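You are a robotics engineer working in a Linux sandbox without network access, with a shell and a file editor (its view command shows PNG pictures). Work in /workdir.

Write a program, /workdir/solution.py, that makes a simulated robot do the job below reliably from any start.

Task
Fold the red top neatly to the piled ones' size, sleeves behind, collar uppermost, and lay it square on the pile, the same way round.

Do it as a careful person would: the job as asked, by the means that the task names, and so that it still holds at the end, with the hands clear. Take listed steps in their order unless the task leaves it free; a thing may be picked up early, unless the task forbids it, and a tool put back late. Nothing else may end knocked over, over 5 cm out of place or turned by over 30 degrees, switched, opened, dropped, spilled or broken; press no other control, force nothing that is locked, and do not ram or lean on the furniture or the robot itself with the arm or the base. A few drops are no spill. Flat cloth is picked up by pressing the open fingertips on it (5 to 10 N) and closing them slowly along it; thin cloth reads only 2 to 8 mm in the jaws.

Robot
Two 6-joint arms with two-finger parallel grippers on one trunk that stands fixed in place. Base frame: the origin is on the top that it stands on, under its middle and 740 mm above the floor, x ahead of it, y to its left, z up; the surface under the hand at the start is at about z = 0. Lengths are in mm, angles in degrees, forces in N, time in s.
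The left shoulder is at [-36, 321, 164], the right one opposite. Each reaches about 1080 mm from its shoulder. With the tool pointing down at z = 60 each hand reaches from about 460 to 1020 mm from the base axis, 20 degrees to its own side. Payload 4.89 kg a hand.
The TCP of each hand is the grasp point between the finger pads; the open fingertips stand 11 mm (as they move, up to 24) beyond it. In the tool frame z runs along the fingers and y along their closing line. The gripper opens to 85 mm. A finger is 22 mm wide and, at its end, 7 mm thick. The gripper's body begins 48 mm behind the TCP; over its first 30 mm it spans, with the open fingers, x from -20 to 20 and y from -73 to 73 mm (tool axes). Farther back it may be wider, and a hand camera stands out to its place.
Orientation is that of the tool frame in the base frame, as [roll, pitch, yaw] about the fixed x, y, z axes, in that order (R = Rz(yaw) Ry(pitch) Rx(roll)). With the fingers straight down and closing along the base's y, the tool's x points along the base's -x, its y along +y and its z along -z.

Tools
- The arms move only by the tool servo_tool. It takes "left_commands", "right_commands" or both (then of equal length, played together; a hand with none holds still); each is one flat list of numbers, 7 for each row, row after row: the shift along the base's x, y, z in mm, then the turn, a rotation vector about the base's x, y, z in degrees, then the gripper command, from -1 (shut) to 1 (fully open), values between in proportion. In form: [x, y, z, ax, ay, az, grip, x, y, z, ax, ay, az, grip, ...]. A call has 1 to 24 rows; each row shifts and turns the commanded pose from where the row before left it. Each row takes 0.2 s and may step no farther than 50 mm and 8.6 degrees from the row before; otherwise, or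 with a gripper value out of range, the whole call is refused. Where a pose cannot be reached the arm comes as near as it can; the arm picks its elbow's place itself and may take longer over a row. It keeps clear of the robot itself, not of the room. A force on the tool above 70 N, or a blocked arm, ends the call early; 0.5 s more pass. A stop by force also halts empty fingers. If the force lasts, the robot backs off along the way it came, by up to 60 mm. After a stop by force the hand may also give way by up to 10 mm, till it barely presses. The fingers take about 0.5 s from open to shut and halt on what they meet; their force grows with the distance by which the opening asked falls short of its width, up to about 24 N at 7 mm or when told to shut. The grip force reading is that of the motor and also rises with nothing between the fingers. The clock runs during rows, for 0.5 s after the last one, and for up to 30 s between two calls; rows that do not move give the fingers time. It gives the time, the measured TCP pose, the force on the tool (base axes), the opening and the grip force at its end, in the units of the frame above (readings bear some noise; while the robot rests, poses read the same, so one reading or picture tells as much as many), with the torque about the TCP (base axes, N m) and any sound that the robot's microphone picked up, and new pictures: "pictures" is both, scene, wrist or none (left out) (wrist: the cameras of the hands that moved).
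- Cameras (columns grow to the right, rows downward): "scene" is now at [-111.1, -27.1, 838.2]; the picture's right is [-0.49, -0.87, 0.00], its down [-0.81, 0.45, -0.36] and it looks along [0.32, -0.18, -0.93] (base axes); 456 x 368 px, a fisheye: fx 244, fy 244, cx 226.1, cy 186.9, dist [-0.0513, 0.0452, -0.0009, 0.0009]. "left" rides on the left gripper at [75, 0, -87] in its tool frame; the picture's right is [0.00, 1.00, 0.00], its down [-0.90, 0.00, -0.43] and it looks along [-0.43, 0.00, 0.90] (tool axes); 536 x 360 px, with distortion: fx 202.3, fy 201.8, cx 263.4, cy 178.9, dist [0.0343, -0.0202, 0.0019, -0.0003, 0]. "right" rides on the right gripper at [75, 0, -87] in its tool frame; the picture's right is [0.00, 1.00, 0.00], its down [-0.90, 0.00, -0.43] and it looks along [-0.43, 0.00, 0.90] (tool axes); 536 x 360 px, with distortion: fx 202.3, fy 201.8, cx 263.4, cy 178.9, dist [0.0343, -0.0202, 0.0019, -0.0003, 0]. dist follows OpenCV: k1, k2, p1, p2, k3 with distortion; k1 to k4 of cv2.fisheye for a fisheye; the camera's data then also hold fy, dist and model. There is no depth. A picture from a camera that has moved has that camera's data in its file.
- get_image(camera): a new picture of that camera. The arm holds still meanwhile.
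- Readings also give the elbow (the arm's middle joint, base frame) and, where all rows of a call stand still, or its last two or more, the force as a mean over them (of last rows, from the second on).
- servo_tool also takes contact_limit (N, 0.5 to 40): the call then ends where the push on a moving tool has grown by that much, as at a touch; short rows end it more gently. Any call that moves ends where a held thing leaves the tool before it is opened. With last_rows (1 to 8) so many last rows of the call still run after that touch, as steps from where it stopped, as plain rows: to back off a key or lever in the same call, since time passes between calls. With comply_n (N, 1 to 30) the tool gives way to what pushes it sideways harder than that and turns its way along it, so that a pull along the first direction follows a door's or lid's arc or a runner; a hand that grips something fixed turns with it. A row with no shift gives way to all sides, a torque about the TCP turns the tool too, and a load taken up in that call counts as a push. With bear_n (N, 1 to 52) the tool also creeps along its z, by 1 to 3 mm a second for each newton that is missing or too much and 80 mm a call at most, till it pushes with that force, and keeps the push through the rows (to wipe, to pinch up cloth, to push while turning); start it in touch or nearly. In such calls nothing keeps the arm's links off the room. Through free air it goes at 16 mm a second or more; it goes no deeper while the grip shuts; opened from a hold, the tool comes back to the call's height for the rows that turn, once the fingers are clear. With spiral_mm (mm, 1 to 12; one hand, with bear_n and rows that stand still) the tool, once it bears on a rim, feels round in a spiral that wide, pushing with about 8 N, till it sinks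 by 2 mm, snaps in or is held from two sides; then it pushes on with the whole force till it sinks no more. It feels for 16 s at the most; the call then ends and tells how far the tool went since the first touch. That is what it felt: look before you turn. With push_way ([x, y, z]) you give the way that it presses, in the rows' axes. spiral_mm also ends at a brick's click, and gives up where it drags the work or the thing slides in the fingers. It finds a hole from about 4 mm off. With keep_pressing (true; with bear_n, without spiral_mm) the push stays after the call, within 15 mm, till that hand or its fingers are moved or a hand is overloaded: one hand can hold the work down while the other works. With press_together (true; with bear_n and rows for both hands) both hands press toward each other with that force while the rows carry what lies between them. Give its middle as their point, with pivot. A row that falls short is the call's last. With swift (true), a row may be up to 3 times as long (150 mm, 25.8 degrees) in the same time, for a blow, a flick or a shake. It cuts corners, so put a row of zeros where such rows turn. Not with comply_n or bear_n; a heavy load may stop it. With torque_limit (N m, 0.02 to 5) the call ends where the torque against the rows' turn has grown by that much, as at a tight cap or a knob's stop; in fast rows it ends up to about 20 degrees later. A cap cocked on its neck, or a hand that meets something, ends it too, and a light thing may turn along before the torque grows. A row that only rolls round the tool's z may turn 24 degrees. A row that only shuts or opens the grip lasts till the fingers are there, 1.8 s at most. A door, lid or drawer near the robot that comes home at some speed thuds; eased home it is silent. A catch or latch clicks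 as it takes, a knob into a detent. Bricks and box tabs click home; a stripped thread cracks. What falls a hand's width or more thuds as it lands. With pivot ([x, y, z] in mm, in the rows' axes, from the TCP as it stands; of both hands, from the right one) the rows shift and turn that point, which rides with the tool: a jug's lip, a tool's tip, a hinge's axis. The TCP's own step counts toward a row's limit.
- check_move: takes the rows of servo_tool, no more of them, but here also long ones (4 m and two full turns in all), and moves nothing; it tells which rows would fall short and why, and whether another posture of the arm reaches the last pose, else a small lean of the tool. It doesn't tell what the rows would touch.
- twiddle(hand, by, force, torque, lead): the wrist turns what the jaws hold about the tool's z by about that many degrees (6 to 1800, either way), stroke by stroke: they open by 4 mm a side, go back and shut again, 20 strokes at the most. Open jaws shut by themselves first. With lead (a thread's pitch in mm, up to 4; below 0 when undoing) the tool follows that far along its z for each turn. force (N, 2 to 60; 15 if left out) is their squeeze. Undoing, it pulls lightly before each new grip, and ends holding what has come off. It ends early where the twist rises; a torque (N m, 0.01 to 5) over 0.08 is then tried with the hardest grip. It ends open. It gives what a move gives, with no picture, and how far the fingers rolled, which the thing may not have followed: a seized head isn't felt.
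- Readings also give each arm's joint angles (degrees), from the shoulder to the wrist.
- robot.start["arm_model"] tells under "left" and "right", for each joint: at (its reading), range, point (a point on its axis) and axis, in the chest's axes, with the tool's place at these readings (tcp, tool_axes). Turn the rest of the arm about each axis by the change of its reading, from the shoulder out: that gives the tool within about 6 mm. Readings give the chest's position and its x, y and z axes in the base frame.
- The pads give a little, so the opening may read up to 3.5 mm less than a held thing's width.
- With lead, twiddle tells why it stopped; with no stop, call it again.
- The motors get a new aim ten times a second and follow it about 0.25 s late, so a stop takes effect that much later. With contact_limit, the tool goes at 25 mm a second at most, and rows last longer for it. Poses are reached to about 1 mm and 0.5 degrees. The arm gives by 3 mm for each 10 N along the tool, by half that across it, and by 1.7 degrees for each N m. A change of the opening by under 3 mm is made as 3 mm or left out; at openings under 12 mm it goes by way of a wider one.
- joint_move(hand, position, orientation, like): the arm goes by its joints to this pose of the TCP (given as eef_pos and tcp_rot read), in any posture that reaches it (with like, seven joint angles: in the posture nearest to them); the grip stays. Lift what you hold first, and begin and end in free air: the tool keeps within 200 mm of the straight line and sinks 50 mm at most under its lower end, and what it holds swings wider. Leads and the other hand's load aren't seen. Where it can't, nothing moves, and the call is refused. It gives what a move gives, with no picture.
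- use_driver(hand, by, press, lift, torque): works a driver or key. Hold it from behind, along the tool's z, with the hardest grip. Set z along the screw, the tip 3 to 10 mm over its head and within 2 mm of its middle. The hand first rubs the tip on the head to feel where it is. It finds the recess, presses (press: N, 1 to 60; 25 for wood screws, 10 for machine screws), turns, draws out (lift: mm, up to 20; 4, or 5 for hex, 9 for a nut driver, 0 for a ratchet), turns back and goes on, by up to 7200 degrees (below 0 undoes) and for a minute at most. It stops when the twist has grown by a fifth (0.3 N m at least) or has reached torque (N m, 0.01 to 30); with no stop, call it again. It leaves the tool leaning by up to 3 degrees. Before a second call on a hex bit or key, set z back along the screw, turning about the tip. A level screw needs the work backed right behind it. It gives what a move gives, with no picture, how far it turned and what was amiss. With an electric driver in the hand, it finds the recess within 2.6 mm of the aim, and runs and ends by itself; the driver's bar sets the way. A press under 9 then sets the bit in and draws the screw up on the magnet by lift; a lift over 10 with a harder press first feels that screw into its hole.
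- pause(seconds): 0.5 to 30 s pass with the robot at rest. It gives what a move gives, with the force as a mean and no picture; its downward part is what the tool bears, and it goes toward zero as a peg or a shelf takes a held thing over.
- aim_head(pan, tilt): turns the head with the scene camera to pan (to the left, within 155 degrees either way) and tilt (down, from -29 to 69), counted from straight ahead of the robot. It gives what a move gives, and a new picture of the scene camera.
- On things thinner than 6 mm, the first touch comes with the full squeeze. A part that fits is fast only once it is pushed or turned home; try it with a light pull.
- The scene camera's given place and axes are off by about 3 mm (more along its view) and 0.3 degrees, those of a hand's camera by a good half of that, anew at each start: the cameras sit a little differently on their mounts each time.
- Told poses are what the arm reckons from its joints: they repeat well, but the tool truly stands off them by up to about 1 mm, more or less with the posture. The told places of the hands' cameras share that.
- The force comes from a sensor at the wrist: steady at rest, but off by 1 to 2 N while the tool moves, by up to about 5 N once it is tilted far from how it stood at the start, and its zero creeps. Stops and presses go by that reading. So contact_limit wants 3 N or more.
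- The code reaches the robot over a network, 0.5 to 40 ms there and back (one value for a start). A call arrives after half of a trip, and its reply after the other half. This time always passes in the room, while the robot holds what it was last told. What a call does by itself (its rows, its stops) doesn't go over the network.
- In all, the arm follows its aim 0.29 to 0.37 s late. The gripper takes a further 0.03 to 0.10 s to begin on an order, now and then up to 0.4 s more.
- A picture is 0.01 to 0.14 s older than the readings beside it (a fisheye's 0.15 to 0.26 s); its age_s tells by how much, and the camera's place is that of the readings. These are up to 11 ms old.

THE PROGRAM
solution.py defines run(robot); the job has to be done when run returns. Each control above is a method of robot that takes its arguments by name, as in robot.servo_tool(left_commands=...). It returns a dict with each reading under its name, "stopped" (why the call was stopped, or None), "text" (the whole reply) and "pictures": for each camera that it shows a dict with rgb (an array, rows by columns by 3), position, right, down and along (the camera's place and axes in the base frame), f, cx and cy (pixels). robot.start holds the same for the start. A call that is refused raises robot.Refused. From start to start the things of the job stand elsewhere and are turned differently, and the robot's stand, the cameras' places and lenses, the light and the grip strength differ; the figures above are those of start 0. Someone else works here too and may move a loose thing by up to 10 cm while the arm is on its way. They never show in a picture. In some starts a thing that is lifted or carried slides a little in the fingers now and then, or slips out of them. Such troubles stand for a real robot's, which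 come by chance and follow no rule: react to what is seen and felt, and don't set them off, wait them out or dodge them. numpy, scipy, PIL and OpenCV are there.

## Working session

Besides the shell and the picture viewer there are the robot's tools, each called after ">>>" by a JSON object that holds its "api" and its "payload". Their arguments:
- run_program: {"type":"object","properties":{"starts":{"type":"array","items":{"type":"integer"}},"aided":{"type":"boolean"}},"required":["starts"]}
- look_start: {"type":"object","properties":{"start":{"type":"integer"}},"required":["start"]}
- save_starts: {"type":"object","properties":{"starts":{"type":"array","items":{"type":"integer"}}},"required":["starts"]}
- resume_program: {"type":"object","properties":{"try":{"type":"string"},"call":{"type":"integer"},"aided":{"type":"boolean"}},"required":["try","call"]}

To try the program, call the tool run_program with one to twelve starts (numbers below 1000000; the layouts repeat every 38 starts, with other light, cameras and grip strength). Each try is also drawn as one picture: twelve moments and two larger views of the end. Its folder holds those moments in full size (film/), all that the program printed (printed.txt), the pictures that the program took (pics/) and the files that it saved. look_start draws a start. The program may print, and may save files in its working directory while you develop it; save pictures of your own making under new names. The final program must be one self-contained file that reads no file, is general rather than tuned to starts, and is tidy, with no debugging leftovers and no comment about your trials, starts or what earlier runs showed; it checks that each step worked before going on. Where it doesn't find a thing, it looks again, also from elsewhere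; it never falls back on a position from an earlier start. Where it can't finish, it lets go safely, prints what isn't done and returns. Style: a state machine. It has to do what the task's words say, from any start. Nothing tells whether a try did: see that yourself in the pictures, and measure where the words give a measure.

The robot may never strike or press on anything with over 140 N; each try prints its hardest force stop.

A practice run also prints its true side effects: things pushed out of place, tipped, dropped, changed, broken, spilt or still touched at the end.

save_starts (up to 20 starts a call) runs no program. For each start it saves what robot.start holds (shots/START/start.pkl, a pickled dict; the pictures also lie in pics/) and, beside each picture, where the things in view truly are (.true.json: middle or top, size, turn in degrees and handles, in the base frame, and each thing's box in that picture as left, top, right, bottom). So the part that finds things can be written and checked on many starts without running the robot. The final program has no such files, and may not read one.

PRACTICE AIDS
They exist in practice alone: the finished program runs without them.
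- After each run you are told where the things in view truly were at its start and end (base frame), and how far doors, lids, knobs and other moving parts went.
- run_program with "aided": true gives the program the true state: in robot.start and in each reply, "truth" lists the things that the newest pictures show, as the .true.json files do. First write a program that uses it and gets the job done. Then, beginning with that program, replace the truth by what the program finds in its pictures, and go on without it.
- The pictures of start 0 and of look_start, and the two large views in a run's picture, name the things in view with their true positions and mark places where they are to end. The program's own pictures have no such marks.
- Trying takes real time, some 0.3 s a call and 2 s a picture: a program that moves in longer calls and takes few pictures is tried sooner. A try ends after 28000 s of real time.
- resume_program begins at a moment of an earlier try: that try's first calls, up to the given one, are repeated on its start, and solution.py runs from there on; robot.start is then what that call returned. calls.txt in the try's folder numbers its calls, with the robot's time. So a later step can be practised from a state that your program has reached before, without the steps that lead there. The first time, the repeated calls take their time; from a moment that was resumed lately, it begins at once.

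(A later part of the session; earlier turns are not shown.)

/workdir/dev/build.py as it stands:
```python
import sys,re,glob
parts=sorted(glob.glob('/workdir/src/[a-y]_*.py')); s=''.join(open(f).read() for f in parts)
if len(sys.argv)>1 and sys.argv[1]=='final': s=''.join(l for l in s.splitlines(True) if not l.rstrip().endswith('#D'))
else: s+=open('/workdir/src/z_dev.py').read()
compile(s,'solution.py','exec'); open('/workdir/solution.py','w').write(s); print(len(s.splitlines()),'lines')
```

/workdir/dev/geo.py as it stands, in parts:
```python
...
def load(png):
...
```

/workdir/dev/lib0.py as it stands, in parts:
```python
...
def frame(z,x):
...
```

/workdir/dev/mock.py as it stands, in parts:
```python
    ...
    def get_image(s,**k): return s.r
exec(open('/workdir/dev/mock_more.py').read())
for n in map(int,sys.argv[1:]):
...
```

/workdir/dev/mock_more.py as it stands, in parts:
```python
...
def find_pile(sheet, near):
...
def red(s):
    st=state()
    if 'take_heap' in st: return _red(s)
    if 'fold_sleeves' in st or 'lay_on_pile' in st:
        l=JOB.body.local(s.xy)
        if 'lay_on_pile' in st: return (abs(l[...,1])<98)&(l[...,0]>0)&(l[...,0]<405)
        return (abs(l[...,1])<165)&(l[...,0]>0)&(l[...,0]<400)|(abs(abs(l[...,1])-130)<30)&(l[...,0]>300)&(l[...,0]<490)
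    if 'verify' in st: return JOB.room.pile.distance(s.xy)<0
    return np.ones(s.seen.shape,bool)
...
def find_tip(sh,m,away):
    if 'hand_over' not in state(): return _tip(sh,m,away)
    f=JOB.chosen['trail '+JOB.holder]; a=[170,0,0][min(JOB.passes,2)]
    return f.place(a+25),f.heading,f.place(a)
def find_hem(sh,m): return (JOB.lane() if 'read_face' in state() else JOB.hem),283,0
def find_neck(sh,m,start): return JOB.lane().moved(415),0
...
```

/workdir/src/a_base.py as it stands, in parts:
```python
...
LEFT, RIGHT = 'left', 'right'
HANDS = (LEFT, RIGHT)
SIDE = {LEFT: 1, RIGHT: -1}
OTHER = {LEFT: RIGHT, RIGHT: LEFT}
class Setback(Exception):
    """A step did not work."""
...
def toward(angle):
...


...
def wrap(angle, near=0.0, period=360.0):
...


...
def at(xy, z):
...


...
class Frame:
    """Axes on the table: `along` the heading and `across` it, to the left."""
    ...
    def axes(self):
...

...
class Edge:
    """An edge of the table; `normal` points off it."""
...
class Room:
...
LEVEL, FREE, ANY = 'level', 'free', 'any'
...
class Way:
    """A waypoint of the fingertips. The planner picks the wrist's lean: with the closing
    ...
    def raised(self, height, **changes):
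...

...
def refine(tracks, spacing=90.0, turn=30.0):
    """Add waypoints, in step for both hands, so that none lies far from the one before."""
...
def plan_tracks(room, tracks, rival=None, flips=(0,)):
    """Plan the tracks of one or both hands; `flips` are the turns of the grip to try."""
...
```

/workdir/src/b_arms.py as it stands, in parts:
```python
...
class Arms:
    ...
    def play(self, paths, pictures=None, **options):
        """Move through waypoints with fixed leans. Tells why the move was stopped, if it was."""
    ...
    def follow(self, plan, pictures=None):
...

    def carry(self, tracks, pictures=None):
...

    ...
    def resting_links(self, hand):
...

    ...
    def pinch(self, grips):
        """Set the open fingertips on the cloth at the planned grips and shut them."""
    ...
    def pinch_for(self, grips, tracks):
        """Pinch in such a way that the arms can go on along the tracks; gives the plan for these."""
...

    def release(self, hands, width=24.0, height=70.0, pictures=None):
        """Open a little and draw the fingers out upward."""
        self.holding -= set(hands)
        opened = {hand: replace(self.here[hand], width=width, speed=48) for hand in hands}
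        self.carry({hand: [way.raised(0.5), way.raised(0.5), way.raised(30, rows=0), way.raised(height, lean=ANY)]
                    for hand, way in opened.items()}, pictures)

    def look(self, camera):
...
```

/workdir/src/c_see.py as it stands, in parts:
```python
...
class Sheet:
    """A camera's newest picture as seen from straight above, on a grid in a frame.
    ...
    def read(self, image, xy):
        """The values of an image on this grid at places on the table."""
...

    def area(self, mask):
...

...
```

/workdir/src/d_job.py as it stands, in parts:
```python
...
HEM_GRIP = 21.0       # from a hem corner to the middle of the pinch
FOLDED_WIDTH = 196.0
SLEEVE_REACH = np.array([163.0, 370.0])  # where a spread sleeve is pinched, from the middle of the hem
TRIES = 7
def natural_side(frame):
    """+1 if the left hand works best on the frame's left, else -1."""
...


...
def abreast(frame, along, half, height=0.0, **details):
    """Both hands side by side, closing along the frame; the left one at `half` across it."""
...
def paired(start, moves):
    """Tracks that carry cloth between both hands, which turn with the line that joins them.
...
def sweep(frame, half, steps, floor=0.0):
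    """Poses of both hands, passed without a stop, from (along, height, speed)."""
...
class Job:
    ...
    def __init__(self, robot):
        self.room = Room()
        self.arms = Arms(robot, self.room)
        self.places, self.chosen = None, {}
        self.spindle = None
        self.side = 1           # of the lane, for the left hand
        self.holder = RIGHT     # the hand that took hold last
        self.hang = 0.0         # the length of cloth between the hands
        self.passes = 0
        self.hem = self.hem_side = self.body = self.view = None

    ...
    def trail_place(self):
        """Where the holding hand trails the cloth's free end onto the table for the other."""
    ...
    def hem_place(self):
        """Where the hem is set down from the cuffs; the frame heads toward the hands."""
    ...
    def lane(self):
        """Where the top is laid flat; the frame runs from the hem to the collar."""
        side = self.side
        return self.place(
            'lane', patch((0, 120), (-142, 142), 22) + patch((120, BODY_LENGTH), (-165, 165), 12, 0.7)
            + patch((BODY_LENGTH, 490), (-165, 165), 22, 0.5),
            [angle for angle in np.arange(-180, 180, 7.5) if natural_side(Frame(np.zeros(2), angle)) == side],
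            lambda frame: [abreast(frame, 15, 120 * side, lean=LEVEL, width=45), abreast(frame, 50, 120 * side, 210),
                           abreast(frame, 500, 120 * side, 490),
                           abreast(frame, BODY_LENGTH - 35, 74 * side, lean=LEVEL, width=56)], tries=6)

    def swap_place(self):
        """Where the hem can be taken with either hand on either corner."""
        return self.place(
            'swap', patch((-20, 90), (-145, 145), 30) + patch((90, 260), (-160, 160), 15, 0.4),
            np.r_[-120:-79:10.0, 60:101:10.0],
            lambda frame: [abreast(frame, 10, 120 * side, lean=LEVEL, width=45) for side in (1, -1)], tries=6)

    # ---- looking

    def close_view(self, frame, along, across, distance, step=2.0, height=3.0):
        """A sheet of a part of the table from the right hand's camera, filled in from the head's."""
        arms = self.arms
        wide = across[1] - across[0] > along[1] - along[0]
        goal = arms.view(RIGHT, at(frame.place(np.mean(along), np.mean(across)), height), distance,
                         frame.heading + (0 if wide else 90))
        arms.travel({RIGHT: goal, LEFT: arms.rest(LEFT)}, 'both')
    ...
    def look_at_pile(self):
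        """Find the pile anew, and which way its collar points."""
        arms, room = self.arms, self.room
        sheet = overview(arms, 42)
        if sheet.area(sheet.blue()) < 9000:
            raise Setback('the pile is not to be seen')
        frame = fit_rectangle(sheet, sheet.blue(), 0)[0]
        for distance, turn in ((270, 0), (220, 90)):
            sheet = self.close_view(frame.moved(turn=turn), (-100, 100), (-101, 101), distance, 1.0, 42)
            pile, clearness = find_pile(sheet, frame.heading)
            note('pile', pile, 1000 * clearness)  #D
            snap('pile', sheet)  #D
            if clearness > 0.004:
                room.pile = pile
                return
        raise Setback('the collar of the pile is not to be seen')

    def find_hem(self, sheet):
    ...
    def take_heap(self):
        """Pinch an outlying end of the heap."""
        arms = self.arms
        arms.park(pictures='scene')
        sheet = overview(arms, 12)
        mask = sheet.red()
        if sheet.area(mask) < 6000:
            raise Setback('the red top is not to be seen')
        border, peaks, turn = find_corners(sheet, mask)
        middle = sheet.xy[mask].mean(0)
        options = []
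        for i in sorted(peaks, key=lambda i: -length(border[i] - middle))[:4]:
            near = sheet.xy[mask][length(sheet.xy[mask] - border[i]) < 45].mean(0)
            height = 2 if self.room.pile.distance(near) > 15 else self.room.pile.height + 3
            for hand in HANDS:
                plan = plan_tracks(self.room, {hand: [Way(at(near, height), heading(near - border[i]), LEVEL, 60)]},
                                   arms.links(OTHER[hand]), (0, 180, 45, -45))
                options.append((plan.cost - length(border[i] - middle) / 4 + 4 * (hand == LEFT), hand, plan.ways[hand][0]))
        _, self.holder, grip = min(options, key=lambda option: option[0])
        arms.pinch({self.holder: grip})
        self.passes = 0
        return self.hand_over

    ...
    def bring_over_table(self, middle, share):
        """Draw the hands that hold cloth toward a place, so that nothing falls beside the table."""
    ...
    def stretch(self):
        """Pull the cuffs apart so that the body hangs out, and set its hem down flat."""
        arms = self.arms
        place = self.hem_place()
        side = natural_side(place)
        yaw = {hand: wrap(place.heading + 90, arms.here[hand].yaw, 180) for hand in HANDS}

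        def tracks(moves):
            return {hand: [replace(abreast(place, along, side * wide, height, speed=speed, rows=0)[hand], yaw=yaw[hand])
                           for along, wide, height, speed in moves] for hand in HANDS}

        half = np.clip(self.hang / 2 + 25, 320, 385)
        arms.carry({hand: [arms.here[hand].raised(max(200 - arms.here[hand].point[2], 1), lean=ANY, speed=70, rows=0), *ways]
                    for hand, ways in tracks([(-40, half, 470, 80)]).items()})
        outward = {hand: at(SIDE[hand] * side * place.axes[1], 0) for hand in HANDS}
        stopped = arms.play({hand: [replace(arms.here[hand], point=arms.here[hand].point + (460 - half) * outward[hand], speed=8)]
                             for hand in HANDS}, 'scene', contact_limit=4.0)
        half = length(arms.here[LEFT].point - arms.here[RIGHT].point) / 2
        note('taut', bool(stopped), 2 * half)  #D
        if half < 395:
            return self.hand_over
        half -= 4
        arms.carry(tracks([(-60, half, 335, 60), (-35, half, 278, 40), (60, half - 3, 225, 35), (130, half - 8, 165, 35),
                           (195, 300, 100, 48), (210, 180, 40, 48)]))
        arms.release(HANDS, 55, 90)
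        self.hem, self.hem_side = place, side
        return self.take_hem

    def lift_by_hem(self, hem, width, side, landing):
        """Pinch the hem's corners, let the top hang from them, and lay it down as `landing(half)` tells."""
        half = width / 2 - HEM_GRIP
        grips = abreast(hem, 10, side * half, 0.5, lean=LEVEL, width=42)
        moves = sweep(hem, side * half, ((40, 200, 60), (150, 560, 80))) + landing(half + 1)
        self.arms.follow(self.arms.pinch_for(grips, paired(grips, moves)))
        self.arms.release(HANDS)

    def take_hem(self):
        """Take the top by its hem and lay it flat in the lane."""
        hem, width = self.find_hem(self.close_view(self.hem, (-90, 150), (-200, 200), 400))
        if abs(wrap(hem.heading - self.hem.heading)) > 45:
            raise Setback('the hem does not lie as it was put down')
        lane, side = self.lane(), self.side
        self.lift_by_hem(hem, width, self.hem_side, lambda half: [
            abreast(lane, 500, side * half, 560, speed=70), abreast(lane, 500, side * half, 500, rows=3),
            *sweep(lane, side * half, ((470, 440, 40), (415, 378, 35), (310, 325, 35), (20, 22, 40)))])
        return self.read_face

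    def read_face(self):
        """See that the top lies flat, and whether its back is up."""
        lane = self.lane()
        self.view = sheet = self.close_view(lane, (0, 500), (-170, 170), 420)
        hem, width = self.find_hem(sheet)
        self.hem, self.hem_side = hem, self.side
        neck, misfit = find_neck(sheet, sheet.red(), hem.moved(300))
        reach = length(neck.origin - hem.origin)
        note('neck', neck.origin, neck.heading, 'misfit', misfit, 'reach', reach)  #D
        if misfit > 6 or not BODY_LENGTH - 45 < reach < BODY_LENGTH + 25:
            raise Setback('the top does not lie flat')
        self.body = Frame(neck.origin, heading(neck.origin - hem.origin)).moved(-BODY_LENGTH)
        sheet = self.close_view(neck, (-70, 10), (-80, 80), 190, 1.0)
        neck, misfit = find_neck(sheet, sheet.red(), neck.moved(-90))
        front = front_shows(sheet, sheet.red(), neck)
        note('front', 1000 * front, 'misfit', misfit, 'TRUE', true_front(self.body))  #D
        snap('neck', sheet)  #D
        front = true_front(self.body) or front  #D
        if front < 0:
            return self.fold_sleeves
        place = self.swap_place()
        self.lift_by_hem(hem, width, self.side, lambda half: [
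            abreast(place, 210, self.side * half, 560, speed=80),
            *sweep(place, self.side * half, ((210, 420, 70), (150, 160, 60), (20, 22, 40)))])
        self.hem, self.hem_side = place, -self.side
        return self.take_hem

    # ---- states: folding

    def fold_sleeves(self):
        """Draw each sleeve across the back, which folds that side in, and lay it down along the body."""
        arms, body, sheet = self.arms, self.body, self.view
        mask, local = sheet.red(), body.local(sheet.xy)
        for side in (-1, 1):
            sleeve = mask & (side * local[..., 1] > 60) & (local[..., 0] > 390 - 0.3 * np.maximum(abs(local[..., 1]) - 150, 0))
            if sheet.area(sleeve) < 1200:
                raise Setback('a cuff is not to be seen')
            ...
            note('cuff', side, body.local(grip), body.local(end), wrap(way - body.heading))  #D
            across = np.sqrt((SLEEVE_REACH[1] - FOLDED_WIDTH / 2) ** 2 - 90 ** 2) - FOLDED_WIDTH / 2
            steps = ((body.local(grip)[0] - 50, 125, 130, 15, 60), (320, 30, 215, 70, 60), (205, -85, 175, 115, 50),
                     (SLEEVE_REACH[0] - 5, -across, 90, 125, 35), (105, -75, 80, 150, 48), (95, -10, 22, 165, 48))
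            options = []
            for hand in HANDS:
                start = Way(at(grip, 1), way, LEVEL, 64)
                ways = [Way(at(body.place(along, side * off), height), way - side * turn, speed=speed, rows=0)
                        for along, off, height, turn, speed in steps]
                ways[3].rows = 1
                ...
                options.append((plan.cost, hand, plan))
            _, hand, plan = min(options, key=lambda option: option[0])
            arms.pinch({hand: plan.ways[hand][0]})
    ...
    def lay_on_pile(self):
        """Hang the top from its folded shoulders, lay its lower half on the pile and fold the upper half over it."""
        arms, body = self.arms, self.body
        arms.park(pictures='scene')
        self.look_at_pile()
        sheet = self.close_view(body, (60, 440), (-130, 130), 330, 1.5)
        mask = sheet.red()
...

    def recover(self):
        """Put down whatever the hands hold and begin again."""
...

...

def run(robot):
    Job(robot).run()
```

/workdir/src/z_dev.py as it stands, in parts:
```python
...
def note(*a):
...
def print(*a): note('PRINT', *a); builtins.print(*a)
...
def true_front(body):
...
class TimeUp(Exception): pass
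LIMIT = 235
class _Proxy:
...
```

View /workdir/dev/v.png

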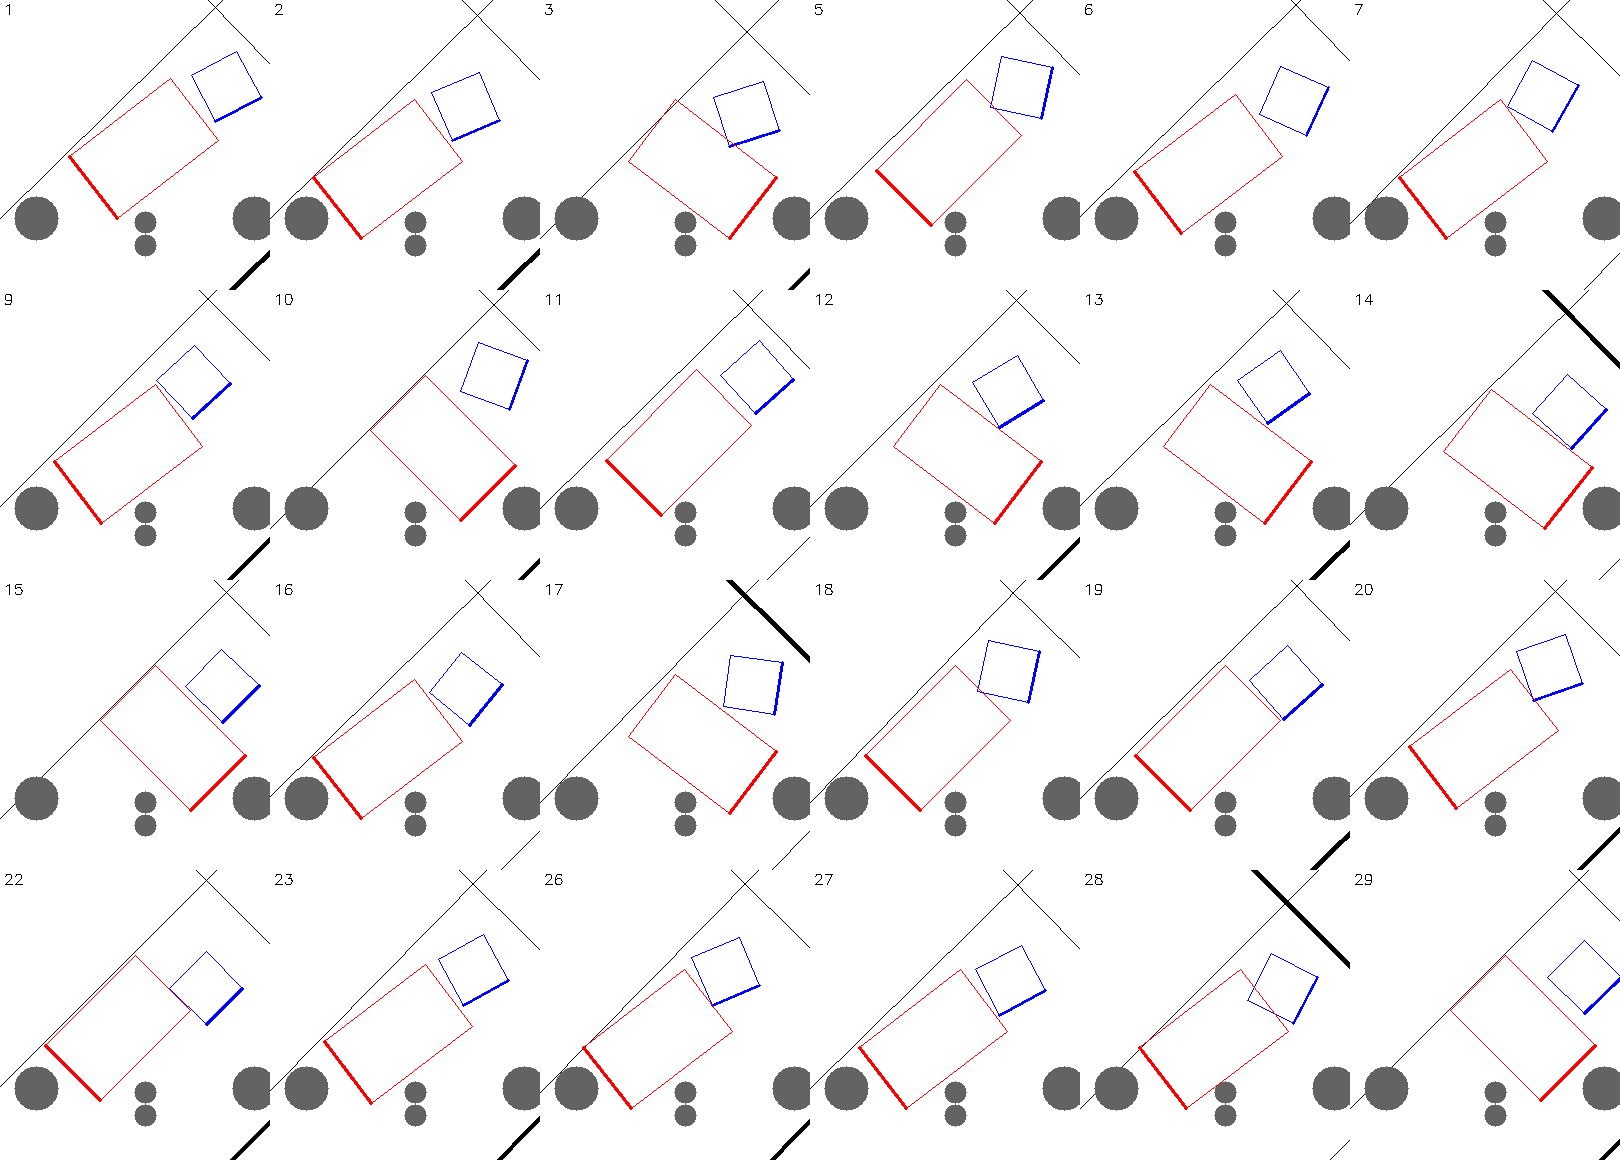

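```bash
cd /workdir && python3 - <<'E'
p='src/d_job.py'; s=open(p).read()
a=s.index("    def swap_place(self):"); b=s.index("    # ---- looking")
s=s[:a]+s[b:]
s=s.replace("""            lambda frame: [abreast(frame, 15, 120 * side, lean=LEVEL, width=45), abreast(frame, 50, 120 * side, 210),
                           abreast(frame, 500, 120 * side, 490),
""","""            lambda frame: [abreast(frame, 20, 120 * side, 22), abreast(frame, 40, 120 * side, 100),
                           abreast(frame, 500, 120 * side, 490),
""")
a=s.index("    def lift_by_hem("); b=s.index("    def read_face(")
s=s[:a]+'''    def take_hem(self):
        """Pinch the hem's corners, let the top hang from them, and lay it flat in the lane."""
        arms, place, lane = self.arms, self.hem_place(), self.lane()
        hem, width = self.find_hem(self.close_view(place, (-90, 150), (-200, 200), 400))
        if abs(wrap(hem.heading - place.heading)) > 45:
            raise Setback('the hem does not lie as it was put down')
        half = width / 2 - HEM_GRIP
        grips = abreast(hem, 10, natural_side(place) * half, 0.5, lean=LEVEL, width=42)
        across = self.side * (half + 1)
        moves = (sweep(hem, natural_side(place) * half, ((40, 200, 60), (150, 560, 80)))
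                 + [abreast(lane, 500, across, 560, speed=70), abreast(lane, 500, across, 500, rows=3)]
                 + sweep(lane, across, ((470, 440, 40), (415, 378, 35), (310, 325, 35), (20, 22, 40))))
        arms.follow(arms.pinch_for(grips, paired(grips, moves)))
        arms.release(HANDS, drift=35 * lane.axes[0])
        return self.read_face

'''+s[b:]
s=s.replace("""        self.hem, self.hem_side = place, side
""","")
s=s.replace("""        hem, width = self.find_hem(sheet)
        self.hem, self.hem_side = hem, self.side
""","""        hem = self.find_hem(sheet)[0]
""")
a=s.index("        if front < 0:"); b=s.index("    # ---- states: folding")
s=s[:a]+'''        return self.fold_sleeves if front < 0 else self.turn_over

    def cuff_grip(self, side):
        """Where to pinch a cuff of the flat top; the sleeves trail beyond the shoulders."""
        body, sheet = self.body, self.view
        local = body.local(sheet.xy)
        sleeve = (sheet.red() & (side * local[..., 1] > 60)
                  & (local[..., 0] > 390 - 0.3 * np.maximum(abs(local[..., 1]) - 150, 0)))
        if sheet.area(sleeve) < 1200:
            raise Setback('a cuff is not to be seen')
        grip, way, end = find_tip(sheet, sleeve, body.place(250, side * 150))
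        note('cuff', side, body.local(grip), body.local(end), wrap(way - body.heading))  #D
        return Way(at(grip, 1), way, LEVEL, 64)

    def turn_over(self):
        """The front is up: begin again with each cuff in the other hand."""
        arms = self.arms
        plans = {hand: plan_tracks(self.room, {hand: [self.cuff_grip(-self.side * SIDE[hand])]},
                                   arms.resting_links(OTHER[hand]), (0, 180, 25, -25)) for hand in HANDS}
        self.holder = min(HANDS, key=lambda hand: plans[hand].cost)
        arms.pinch({self.holder: plans[self.holder].ways[self.holder][0]})
        self.passes = 0
        return self.hand_over

'''+s[b:]
a=s.index("        arms, body, sheet = self.arms, self.body, self.view"); b=s.index("            across = np.sqrt((SLEEVE")
s=s[:a]+'''        arms, body = self.arms, self.body
        for side in (-1, 1):
            start = self.cuff_grip(side)
'''+s[b:]
s=s.replace("steps = ((body.local(grip)[0] - 50,","steps = ((body.local(start.point)[0] - 50,")
s=s.replace("""                start = Way(at(grip, 1), way, LEVEL, 64)
""","").replace("height), way - side * turn,","height), start.yaw - side * turn,")
s=s.replace("self.hem = self.hem_side = self.body = self.view = None","self.body = self.view = None")
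a=s.index("    def recover(self):"); b=s.index("def run(robot)")
s=s[:a]+'''    def let_go(self):
        """Put down whatever the hands hold."""
        arms = self.arms
        try:
            if arms.holding and max(arms.here[hand].point[2] for hand in arms.holding) > 100:
                self.bring_over_table(self.trail_place().place(120), 0.3)
                arms.carry({hand: [arms.here[hand].raised(min(160 - arms.here[hand].point[2], -1), lean=ANY, speed=90)]
                            for hand in arms.holding})
        except Setback as trouble:
            print(f'let_go: {trouble}')
        arms.holding.clear()
        arms.play({hand: [replace(arms.here[hand], width=max(arms.here[hand].width, 50))] for hand in HANDS})

    def recover(self):
        self.let_go()
        return self.take_heap if self.places else self.survey

    def run(self):
        state, setbacks = self.survey, 0
        while state is not None:
            note('STATE', state.__name__)  #D
            try:
                state = state()
            except Setback as trouble:
                setbacks += 1
                print(f'{state.__name__}: {trouble}')
                if setbacks >= TRIES:
                    self.let_go()
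                    print('Not done: the top is not folded on the pile.')
                    return
                state = self.recover


'''+s[b:]
open(p,'w').write(s)
p='src/b_arms.py'; s=open(p).read()
s=s.replace("""    def release(self, hands, width=24.0, height=70.0, pictures=None):""","""    def release(self, hands, width=24.0, height=70.0, drift=(0, 0)):""")
s=s.replace("""way.raised(30, rows=0), way.raised(height, lean=ANY)]
                    for hand, way in opened.items()}, pictures)""","""way.raised(30, rows=0),
                           replace(way, point=way.point + at(drift, height), lean=ANY)]
                    for hand, way in opened.items()})""")
open(p,'w').write(s)
p='dev/mock_more.py'; s=open(p).read()
s=s.replace("else JOB.hem)","else JOB.hem_place())").replace("if 'fold_sleeves' in st or","if 'cuff_grip' in st or").replace("a=[170,0,0][min(JOB.passes,2)]","a=170 if JOB.passes==0 and FLIPS else 20")
open(p,'w').write(s)
E
python3 dev/build.py; (python3 dev/mock.py 2 10 29 36 21 13 3 28 >/dev/null 2>&1); grep -E "=====|plan |place |PRINT|cpu|Trace" /tmp/mock/log.txt | cut -c1-200 | uniq | awk '/=====/{n=0} n++<14'
```

```text
1483 lines
===== 2
  plan 205 -5 -4.6 wrist/upper right 14 16 [-111.  309.  155.] [39. -7.] [ 79.  32.  81. 113. 130. -91.]
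place trail right [180. 140.] -75 3
place trail left [ 140. -120.] 60 2
place hem [340.  20.] 180.0 6
place lane [100. 300.] -52.5 6
  plan 111 2 2.4 body/shoulder right 3 5 [ 16. 210.  52.] [ 26. -32.] [ 67.  24. 123. 170. 126.  37.]
cpu 13.6
===== 10
place trail right [320. -60.] -90 2
place trail left [ 120. -160.] 60 2
place hem [420. -40.] 210.0 1
place lane [ 100. -280.] 45.0 5
  plan 239 -1 -0.9 wrist/upper left 3 5 [  28. -180.   52.] [11.  6.] [ 74.  21. 109. 133. 103.  30.]
cpu 13.0
===== 29
place trail right [120. 160.] -60 3
place trail left [ 120. -160.] 60 2
place hem [420. -40.] 210.0 0
place lane [140. 200.] -52.5 4
cpu 12.5
===== 36
place trail right [180. 140.] -75 2
place trail left [ 180. -160.] 75 3
place hem [420. -40.] 210.0 0
place lane [140. 200.] -52.5 4
cpu 13.0
===== 21
place trail right [480. -60.] -105 2
place trail left [ 220. -200.] 60 3
place hem [580. -20.] 170.0 0
place lane [ 740. -120.] -180.0 0
  plan 168 -2 -1.9 camera/upper right 5 7 [225. 195. 256.] [-8. -0.] [ 66.  18.  82. 103.  83.  57.]
  plan 163 -2 -1.9 camera/upper right 0 11 [225. 195. 256.] [-8. -0.] [ 66.  18.  82. 103.  83.  57.]
cpu 13.9
===== 13
  plan 332 -2 -1.6 upper/wrist left 13 15 [349. 765. 330.] [0. 0.] [-67.  -8.  99.  90.  90. -67.]
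place trail right [180. 140.] -75 3
place trail left [ 140. -120.] 60 2
place hem [360.  20.] 180.0 1
place lane [100. 260.] -45.0 3
  plan 8 5 4.7 fingers-foot left 8 9 [100.  36.  90.] [26.  6.] [ 46.  -7. 133. 111. 113.  43.]
  plan 8 5 4.7 fingers-foot left 0 4 [100.  36.  90.] [26.  6.] [ 46.  -7. 133. 111. 113.  43.]
cpu 12.7
===== 3
place trail right [180. 140.] -75 3
place trail left [ 120. -160.] 60 2
place hem [340.   0.] 180.0 3
place lane [ 80. 240.] -45.0 6
  plan 157 -13 -13.5 fingers-foot left 8 9 [80. 16. 90.] [49. 20.] [ 36.   0. 134.  99. 132.  26.]
  plan 157 -13 -13.5 fingers-foot left 0 4 [80. 16. 90.] [49. 20.] [ 36.   0. 134.  99. 132.  26.]
cpu 11.9
===== 28
place trail right [160. 140.] -75 2
place trail left [ 180. -160.] 75 3
place hem [340.  20.] 180.0 6
place lane [100. 240.] -52.5 6
  plan 180 -19 -19.0 fingers-foot left 8 9 [70. 18. 90.] [45. 13.] [ 41.  -1. 132. 101. 128.  21.]
PRINT fold_sleeves: there is no room for a move
  plan 180 -19 -19.0 fingers-foot left 8 9 [70. 18. 90.] [45. 13.] [ 41.  -1. 132. 101. 128.  21.]
PRINT fold_sleeves: there is no room for a move
  plan 180 -19 -19.0 fingers-foot left 8 9 [70. 18. 90.] [45. 13.] [ 41.  -1. 132. 101. 128.  21.]
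PRINT fold_sleeves: there is no room for a move
  plan 180 -19 -19.0 fingers-foot left 8 9 [70. 18. 90.] [45. 13.] [ 41.  -1. 132. 101. 128.  21.]
PRINT fold_sleeves: there is no room for a move
  plan 180 -19 -19.0 fingers-foot left 8 9 [70. 18. 90.] [45. 13.] [ 41.  -1. 132. 101. 128.  21.]
```

```bash
cd /workdir && python3 - <<'E'
p='src/d_job.py'; s=open(p).read()
a=s.index("            across = np.sqrt((SLEEVE"); b=s.index("            _, hand, plan = min(options")
s=s[:a]+'''            options = []
            for hand, high in itertools.product(HANDS, (90, 190)):
                across = np.sqrt((SLEEVE_REACH[1] - FOLDED_WIDTH / 2) ** 2 - high ** 2) - FOLDED_WIDTH / 2
                steps = ((body.local(start.point)[0] - 50, 125, 130, 15, 60), (320, 30, 215, 70, 60),
                         (205, 74 - across, high / 2 + 130, 115, 50), (SLEEVE_REACH[0] - 5, -across, high, 125, 35),
                         (105, -across / 2, high / 2 + 35, 150, 48), (95, -10, 22, 165, 48))
                ways = [Way(at(body.place(along, side * off), height), start.yaw - side * turn, speed=speed, rows=0)
                        for along, off, height, turn, speed in steps]
                ways[3].rows = 1
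                plan = plan_tracks(self.room, refine({hand: [start, *ways]}), arms.resting_links(OTHER[hand]), (0, 180))
                options.append((plan.cost + high / 3, hand, plan))
'''+s[b:]
s=s.replace("        front = true_front(self.body) or front  #D\n","        front = -1  #D\n")
open(p,'w').write(s)
p='src/z_dev.py'; s=open(p).read()
s=s.replace("LIMIT = 235","LIMIT = 165")
open(p,'w').write(s)
E
python3 dev/build.py; (python3 dev/mock.py 3 28 14 >/dev/null 2>&1); grep -E "=====|plan |place |PRINT|cpu|Trace" /tmp/mock/log.txt | cut -c1-200 | uniq | awk '/=====/{n=0} n++<14'; cat dev/p1.py dev/tv.py; ls runs/013_start26/pics | head -50
```

```text
1484 lines
===== 3
place trail right [180. 140.] -75 3
place trail left [ 120. -160.] 60 2
place hem [340.   0.] 180.0 3
place lane [ 80. 240.] -45.0 6
cpu 11.1
===== 28
place trail right [160. 140.] -75 2
place trail left [ 180. -160.] 75 3
place hem [340.  20.] 180.0 6
place lane [100. 240.] -52.5 6
cpu 11.4
===== 14
  plan 92 -3 -2.9 fingers-foot right 10 11 [113.  25.  47.] [35. -1.] [ 49.  13. 121. 110. 116.  45.]
place trail right [200. 180.] -75 3
  plan 43 4 4.0 fingers-foot right 1 21 [113.  25.  56.] [64. 20.] [ 48.  33.  98.  68. 118.  32.]
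place trail left [ 180. -160.] 75 3
place hem [340. -20.] 180.0 1
place lane [ 100. -240.] 45.0 4
cpu 11.3
import sys,glob,json; sys.path.insert(0,'dev')
from t2 import *
def en(im,sig=10):
    im=im.astype(np.float32); m=(im[...,0]>1.25*im[...,2]); g=np.log(im.sum(-1)+10)
    b=cv2.GaussianBlur(g*m,(0,0),sig)/(cv2.GaussianBlur(m*1.0,(0,0),sig)+1e-3)
    e=np.clip(128+(g-b)*900,0,255)*m
    return np.vstack([im.astype(np.uint8),np.dstack([e]*3).astype(np.uint8)])
ims=[]
for s in (1,2,3,6,10,14,16,17,21,26,28,33):
    b={t['name']:t for t in json.load(open(f'shots/{s}/pics/000_scene.true.json'))['things']}['folded blue thermal top']
    f=sorted(glob.glob(f'runs/013_start{s}/pics/*right.png')); f=[g for g in f if '000' not in g][0]
    ims.append(en(crop(f,b['centre'][:2],b['yaw']+90,260,260,1.,50)))
grid(ims,6)
import sys; sys.path.insert(0,'dev')
from geo import *
def tv(f,x0,x1,y0,y1,res,z=3,grid=50):
    c=load(f); im=top(c,x0,x1,y0,y1,res,z=z)[:,:,::-1].copy(); o=im.copy()
    for v in range(int(np.ceil(x0/grid))*grid,int(x1),grid): cv2.line(o,(0,int((x1-v)/res)),(9999,int((x1-v)/res)),(0,255,255))
    for v in range(int(np.ceil(y0/grid))*grid,int(y1),grid): cv2.line(o,(int((y1-v)/res),0),(int((y1-v)/res),9999),(0,255,255))
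    im=cv2.addWeighted(im,.8,o,.2,0)
    for v in range(int(np.ceil(x0/100))*100,int(x1),100): cv2.putText(im,str(v),(0,int((x1-v)/res)),0,.4,(0,255,255))
    for v in range(int(np.ceil(y0/100))*100,int(y1),100): cv2.putText(im,str(v),(int((y1-v)/res),12),0,.4,(0,255,255))
    p=f.split('/'); cv2.putText(im,p[1]+' '+p[-1][:-4],(30,im.shape[0]-6),0,.5,(255,255,255),1,cv2.LINE_AA)
    return im
def grid(ims,cols,out='dev/v.png'):
    while len(ims)%cols: ims.append(np.zeros_like(ims[0]))
    cv2.imwrite(out,np.vstack([np.hstack(ims[i:i+cols]) for i in range(0,len(ims),cols)]))
if __name__=='__main__':
    grid([tv(f,450.,850.,-420.,460.,1.0) for f in ['runs/006_start0/pics/017_right.png','runs/006_start0/pics/018_right.png','runs/006_start21/pics/023_right.png','runs/006_start21/pics/024_right.png']],2)
000_left.json
000_left.png
000_right.json
000_right.png
000_scene.json
000_scene.png
002_scene.json
002_scene.png
003_right.json
003_right.png
004_right.json
004_right.png
005_scene.json
005_scene.png
010_scene.json
010_scene.png
011_scene.json
011_scene.png
012_scene.json
012_scene.png
021_scene.json
021_scene.png
022_scene.json
022_scene.png
025_scene.json
025_scene.png
026_scene.json
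026_scene.png
027_scene.json
027_scene.png
030_left.json
030_left.png
030_right.json
030_right.png
030_scene.json
030_scene.png
034_left.json
034_left.png
034_right.json
034_right.png
034_scene.json
034_scene.png
035_left.json
035_left.png
035_right.json
035_right.png
035_scene.json
035_scene.png
038_left.json
038_left.png
```

```bash
cd /workdir && cat runs/013_start26/pics/003_right.json | head -c 700; echo; cat > dev/off.py <<'E'
"""offline perception on saved pictures"""
import sys,os,glob,json
NOTE=[1]
def note(*a):
    if NOTE[0]: print(*[('%.1f'%x if isinstance(x,(float,np.floating)) else x) for x in a],end=' ')
for f in 'a_base b_arms c_see'.split(): exec(open(f'/workdir/src/{f}.py').read())
np.set_printoptions(precision=0,suppress=True,linewidth=200)
def cam(f):
    c=json.load(open(f[:-4]+'.json')); c=c.get('camera',c) if isinstance(c.get('camera'),dict) else c
    c={k:(np.array(v) if isinstance(v,list) else v) for k,v in c.items()}; c['rgb']=cv2.imread(f)[:,:,::-1].copy(); c.setdefault('f',c.get('fx')); return c
class FA:
    def __init__(s,f):
        s.c=cam(f); s.room=Room(edges=[Edge(toward(45),390),Edge(toward(-45),790)])
    def look(s,n): return s.c
    def links(s,h): return {}
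def saved(f):
    d=np.load(f); sh=Sheet.__new__(Sheet); sh.frame=Frame(d['frame'][:2],float(d['frame'][2])); sh.along,sh.across=d['along'],d['across']; sh.step=float(sh.along[1]-sh.along[0])
    sh.xy=sh.frame.place(sh.along[:,None],sh.across); sh.seen=d['seen']; sh.on_table=d['on_table']; sh.rgb=d['rgb'].astype(np.float32); sh.tint=d['tint'].astype(np.float32)
    sh.in_front=(sh.xy[...,0]>-60)&(abs(sh.xy[...,1])<520); sh.truth=json.loads(str(d['truth'])); return sh
E
cat > dev/t6.py <<'E'
exec(open('/workdir/dev/off.py').read())
for s in (1,2,3,6,10,14,16,17,21,26,28,33):
    b={t['name']:t for t in json.load(open(f'shots/{s}/pics/000_scene.true.json'))['things']}['folded blue thermal top']
    for f in [g for g in sorted(glob.glob(f'runs/013_start{s}/pics/*right.png')) if '000' not in g][:2]:
        A=FA(f); fr=Frame(np.array(b['centre'][:2]),b['yaw']+90)
        if s==21: A.room.edges=[Edge(toward(0),800),Edge(toward(90),470)]
        sh=Sheet(A,RIGHT,fr,(-170,170),(-170,170),1.0,42); NOTE[0]=0
        p,cl=find_pile(sh,fr.heading)
        print(s,A.c['position'][2].round(),p and (fr.local(p.frame.origin),round(wrap(p.frame.heading-fr.heading),1),round(p.length),round(p.width)),round(1000*cl,1),end=' | ')
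    print()
E
python3 dev/t6.py
```

```text
{"position": [455.9, -235.9, 328.8], "right": [-0.3648, 0.9311, -0.0056], "down": [0.8421, 0.3324, 0.4245], "along": [0.3971, 0.1501, -0.9054], "f": 202.3, "cx": 263.4, "cy": 178.9, "fy": 201.8, "dist": [0.0343, -0.0202, 0.0019, -0.0003, 0], "model": "radial", "age_s": 0.043}
1 329.0 (array([2., 6.]), np.float64(-2.3), 190, 182) 29.1 | 1 328.0 (array([1., 3.]), np.float64(-2.4), 191, 185) 33.4 | 
2 328.0 (array([-4.,  5.]), np.float64(-2.8), 190, 181) 30.3 | 2 328.0 (array([-1.,  6.]), np.float64(-2.9), 194, 185) 32.0 | 
3 328.0 (array([-5.,  7.]), np.float64(-2.1), 190, 181) 35.7 | 3 328.0 (array([4., 4.]), np.float64(-2.3), 195, 185) 33.4 | 
6 328.0 (array([-3.,  7.]), np.float64(-2.5), 195, 185) 31.0 | 6 328.0 (array([-5.,  7.]), np.float64(-2.3), 191, 186) 32.2 | 
10 328.0 (array([-1.,  4.]), np.float64(-2.7), 195, 181) 32.9 | 10 328.0 (array([-5.,  4.]), np.float64(-2.7), 191, 183) 32.0 | 
14 328.0 (array([0., 3.]), np.float64(-2.7), 194, 185) 30.3 | 14 328.0 (array([-2.,  3.]), np.float64(-2.2), 189, 185) 33.7 | 
16 328.0 (array([-0.,  4.]), np.float64(-3.3), 197, 188) 36.6 | 16 328.0 (array([-2.,  3.]), np.float64(-2.6), 193, 188) 32.6 | 
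17 328.0 (array([1., 3.]), np.float64(-2.7), 196, 182) 31.6 | 17 328.0 (array([-1.,  3.]), np.float64(-2.6), 191, 183) 32.6 | 
21 328.0 (array([-3.,  7.]), np.float64(-2.0), 192, 186) 33.1 | 21 328.0 (array([-2.,  8.]), np.float64(-3.8), 191, 184) 34.1 | 
26 329.0 (array([4., 8.]), np.float64(-2.0), 194, 181) 28.6 | 26 328.0 (array([4., 6.]), np.float64(-2.1), 194, 184) 33.6 | 
28 329.0 (array([-0.,  2.]), np.float64(-2.7), 195, 186) 33.9 | 28 328.0 (array([-5.,  2.]), np.float64(-2.0), 190, 185) 32.3 | 
33 328.0 (array([3., 8.]), np.float64(-2.3), 194, 181) 31.1 | 33 328.0 (array([3., 5.]), np.float64(-2.3), 195, 185) 33.9 | 
```

```bash
cd /workdir && sed -i 's/if clearness > 0.004:/if clearness > 0.012:/' src/d_job.py && python3 dev/build.py
```

```text
1484 lines
```

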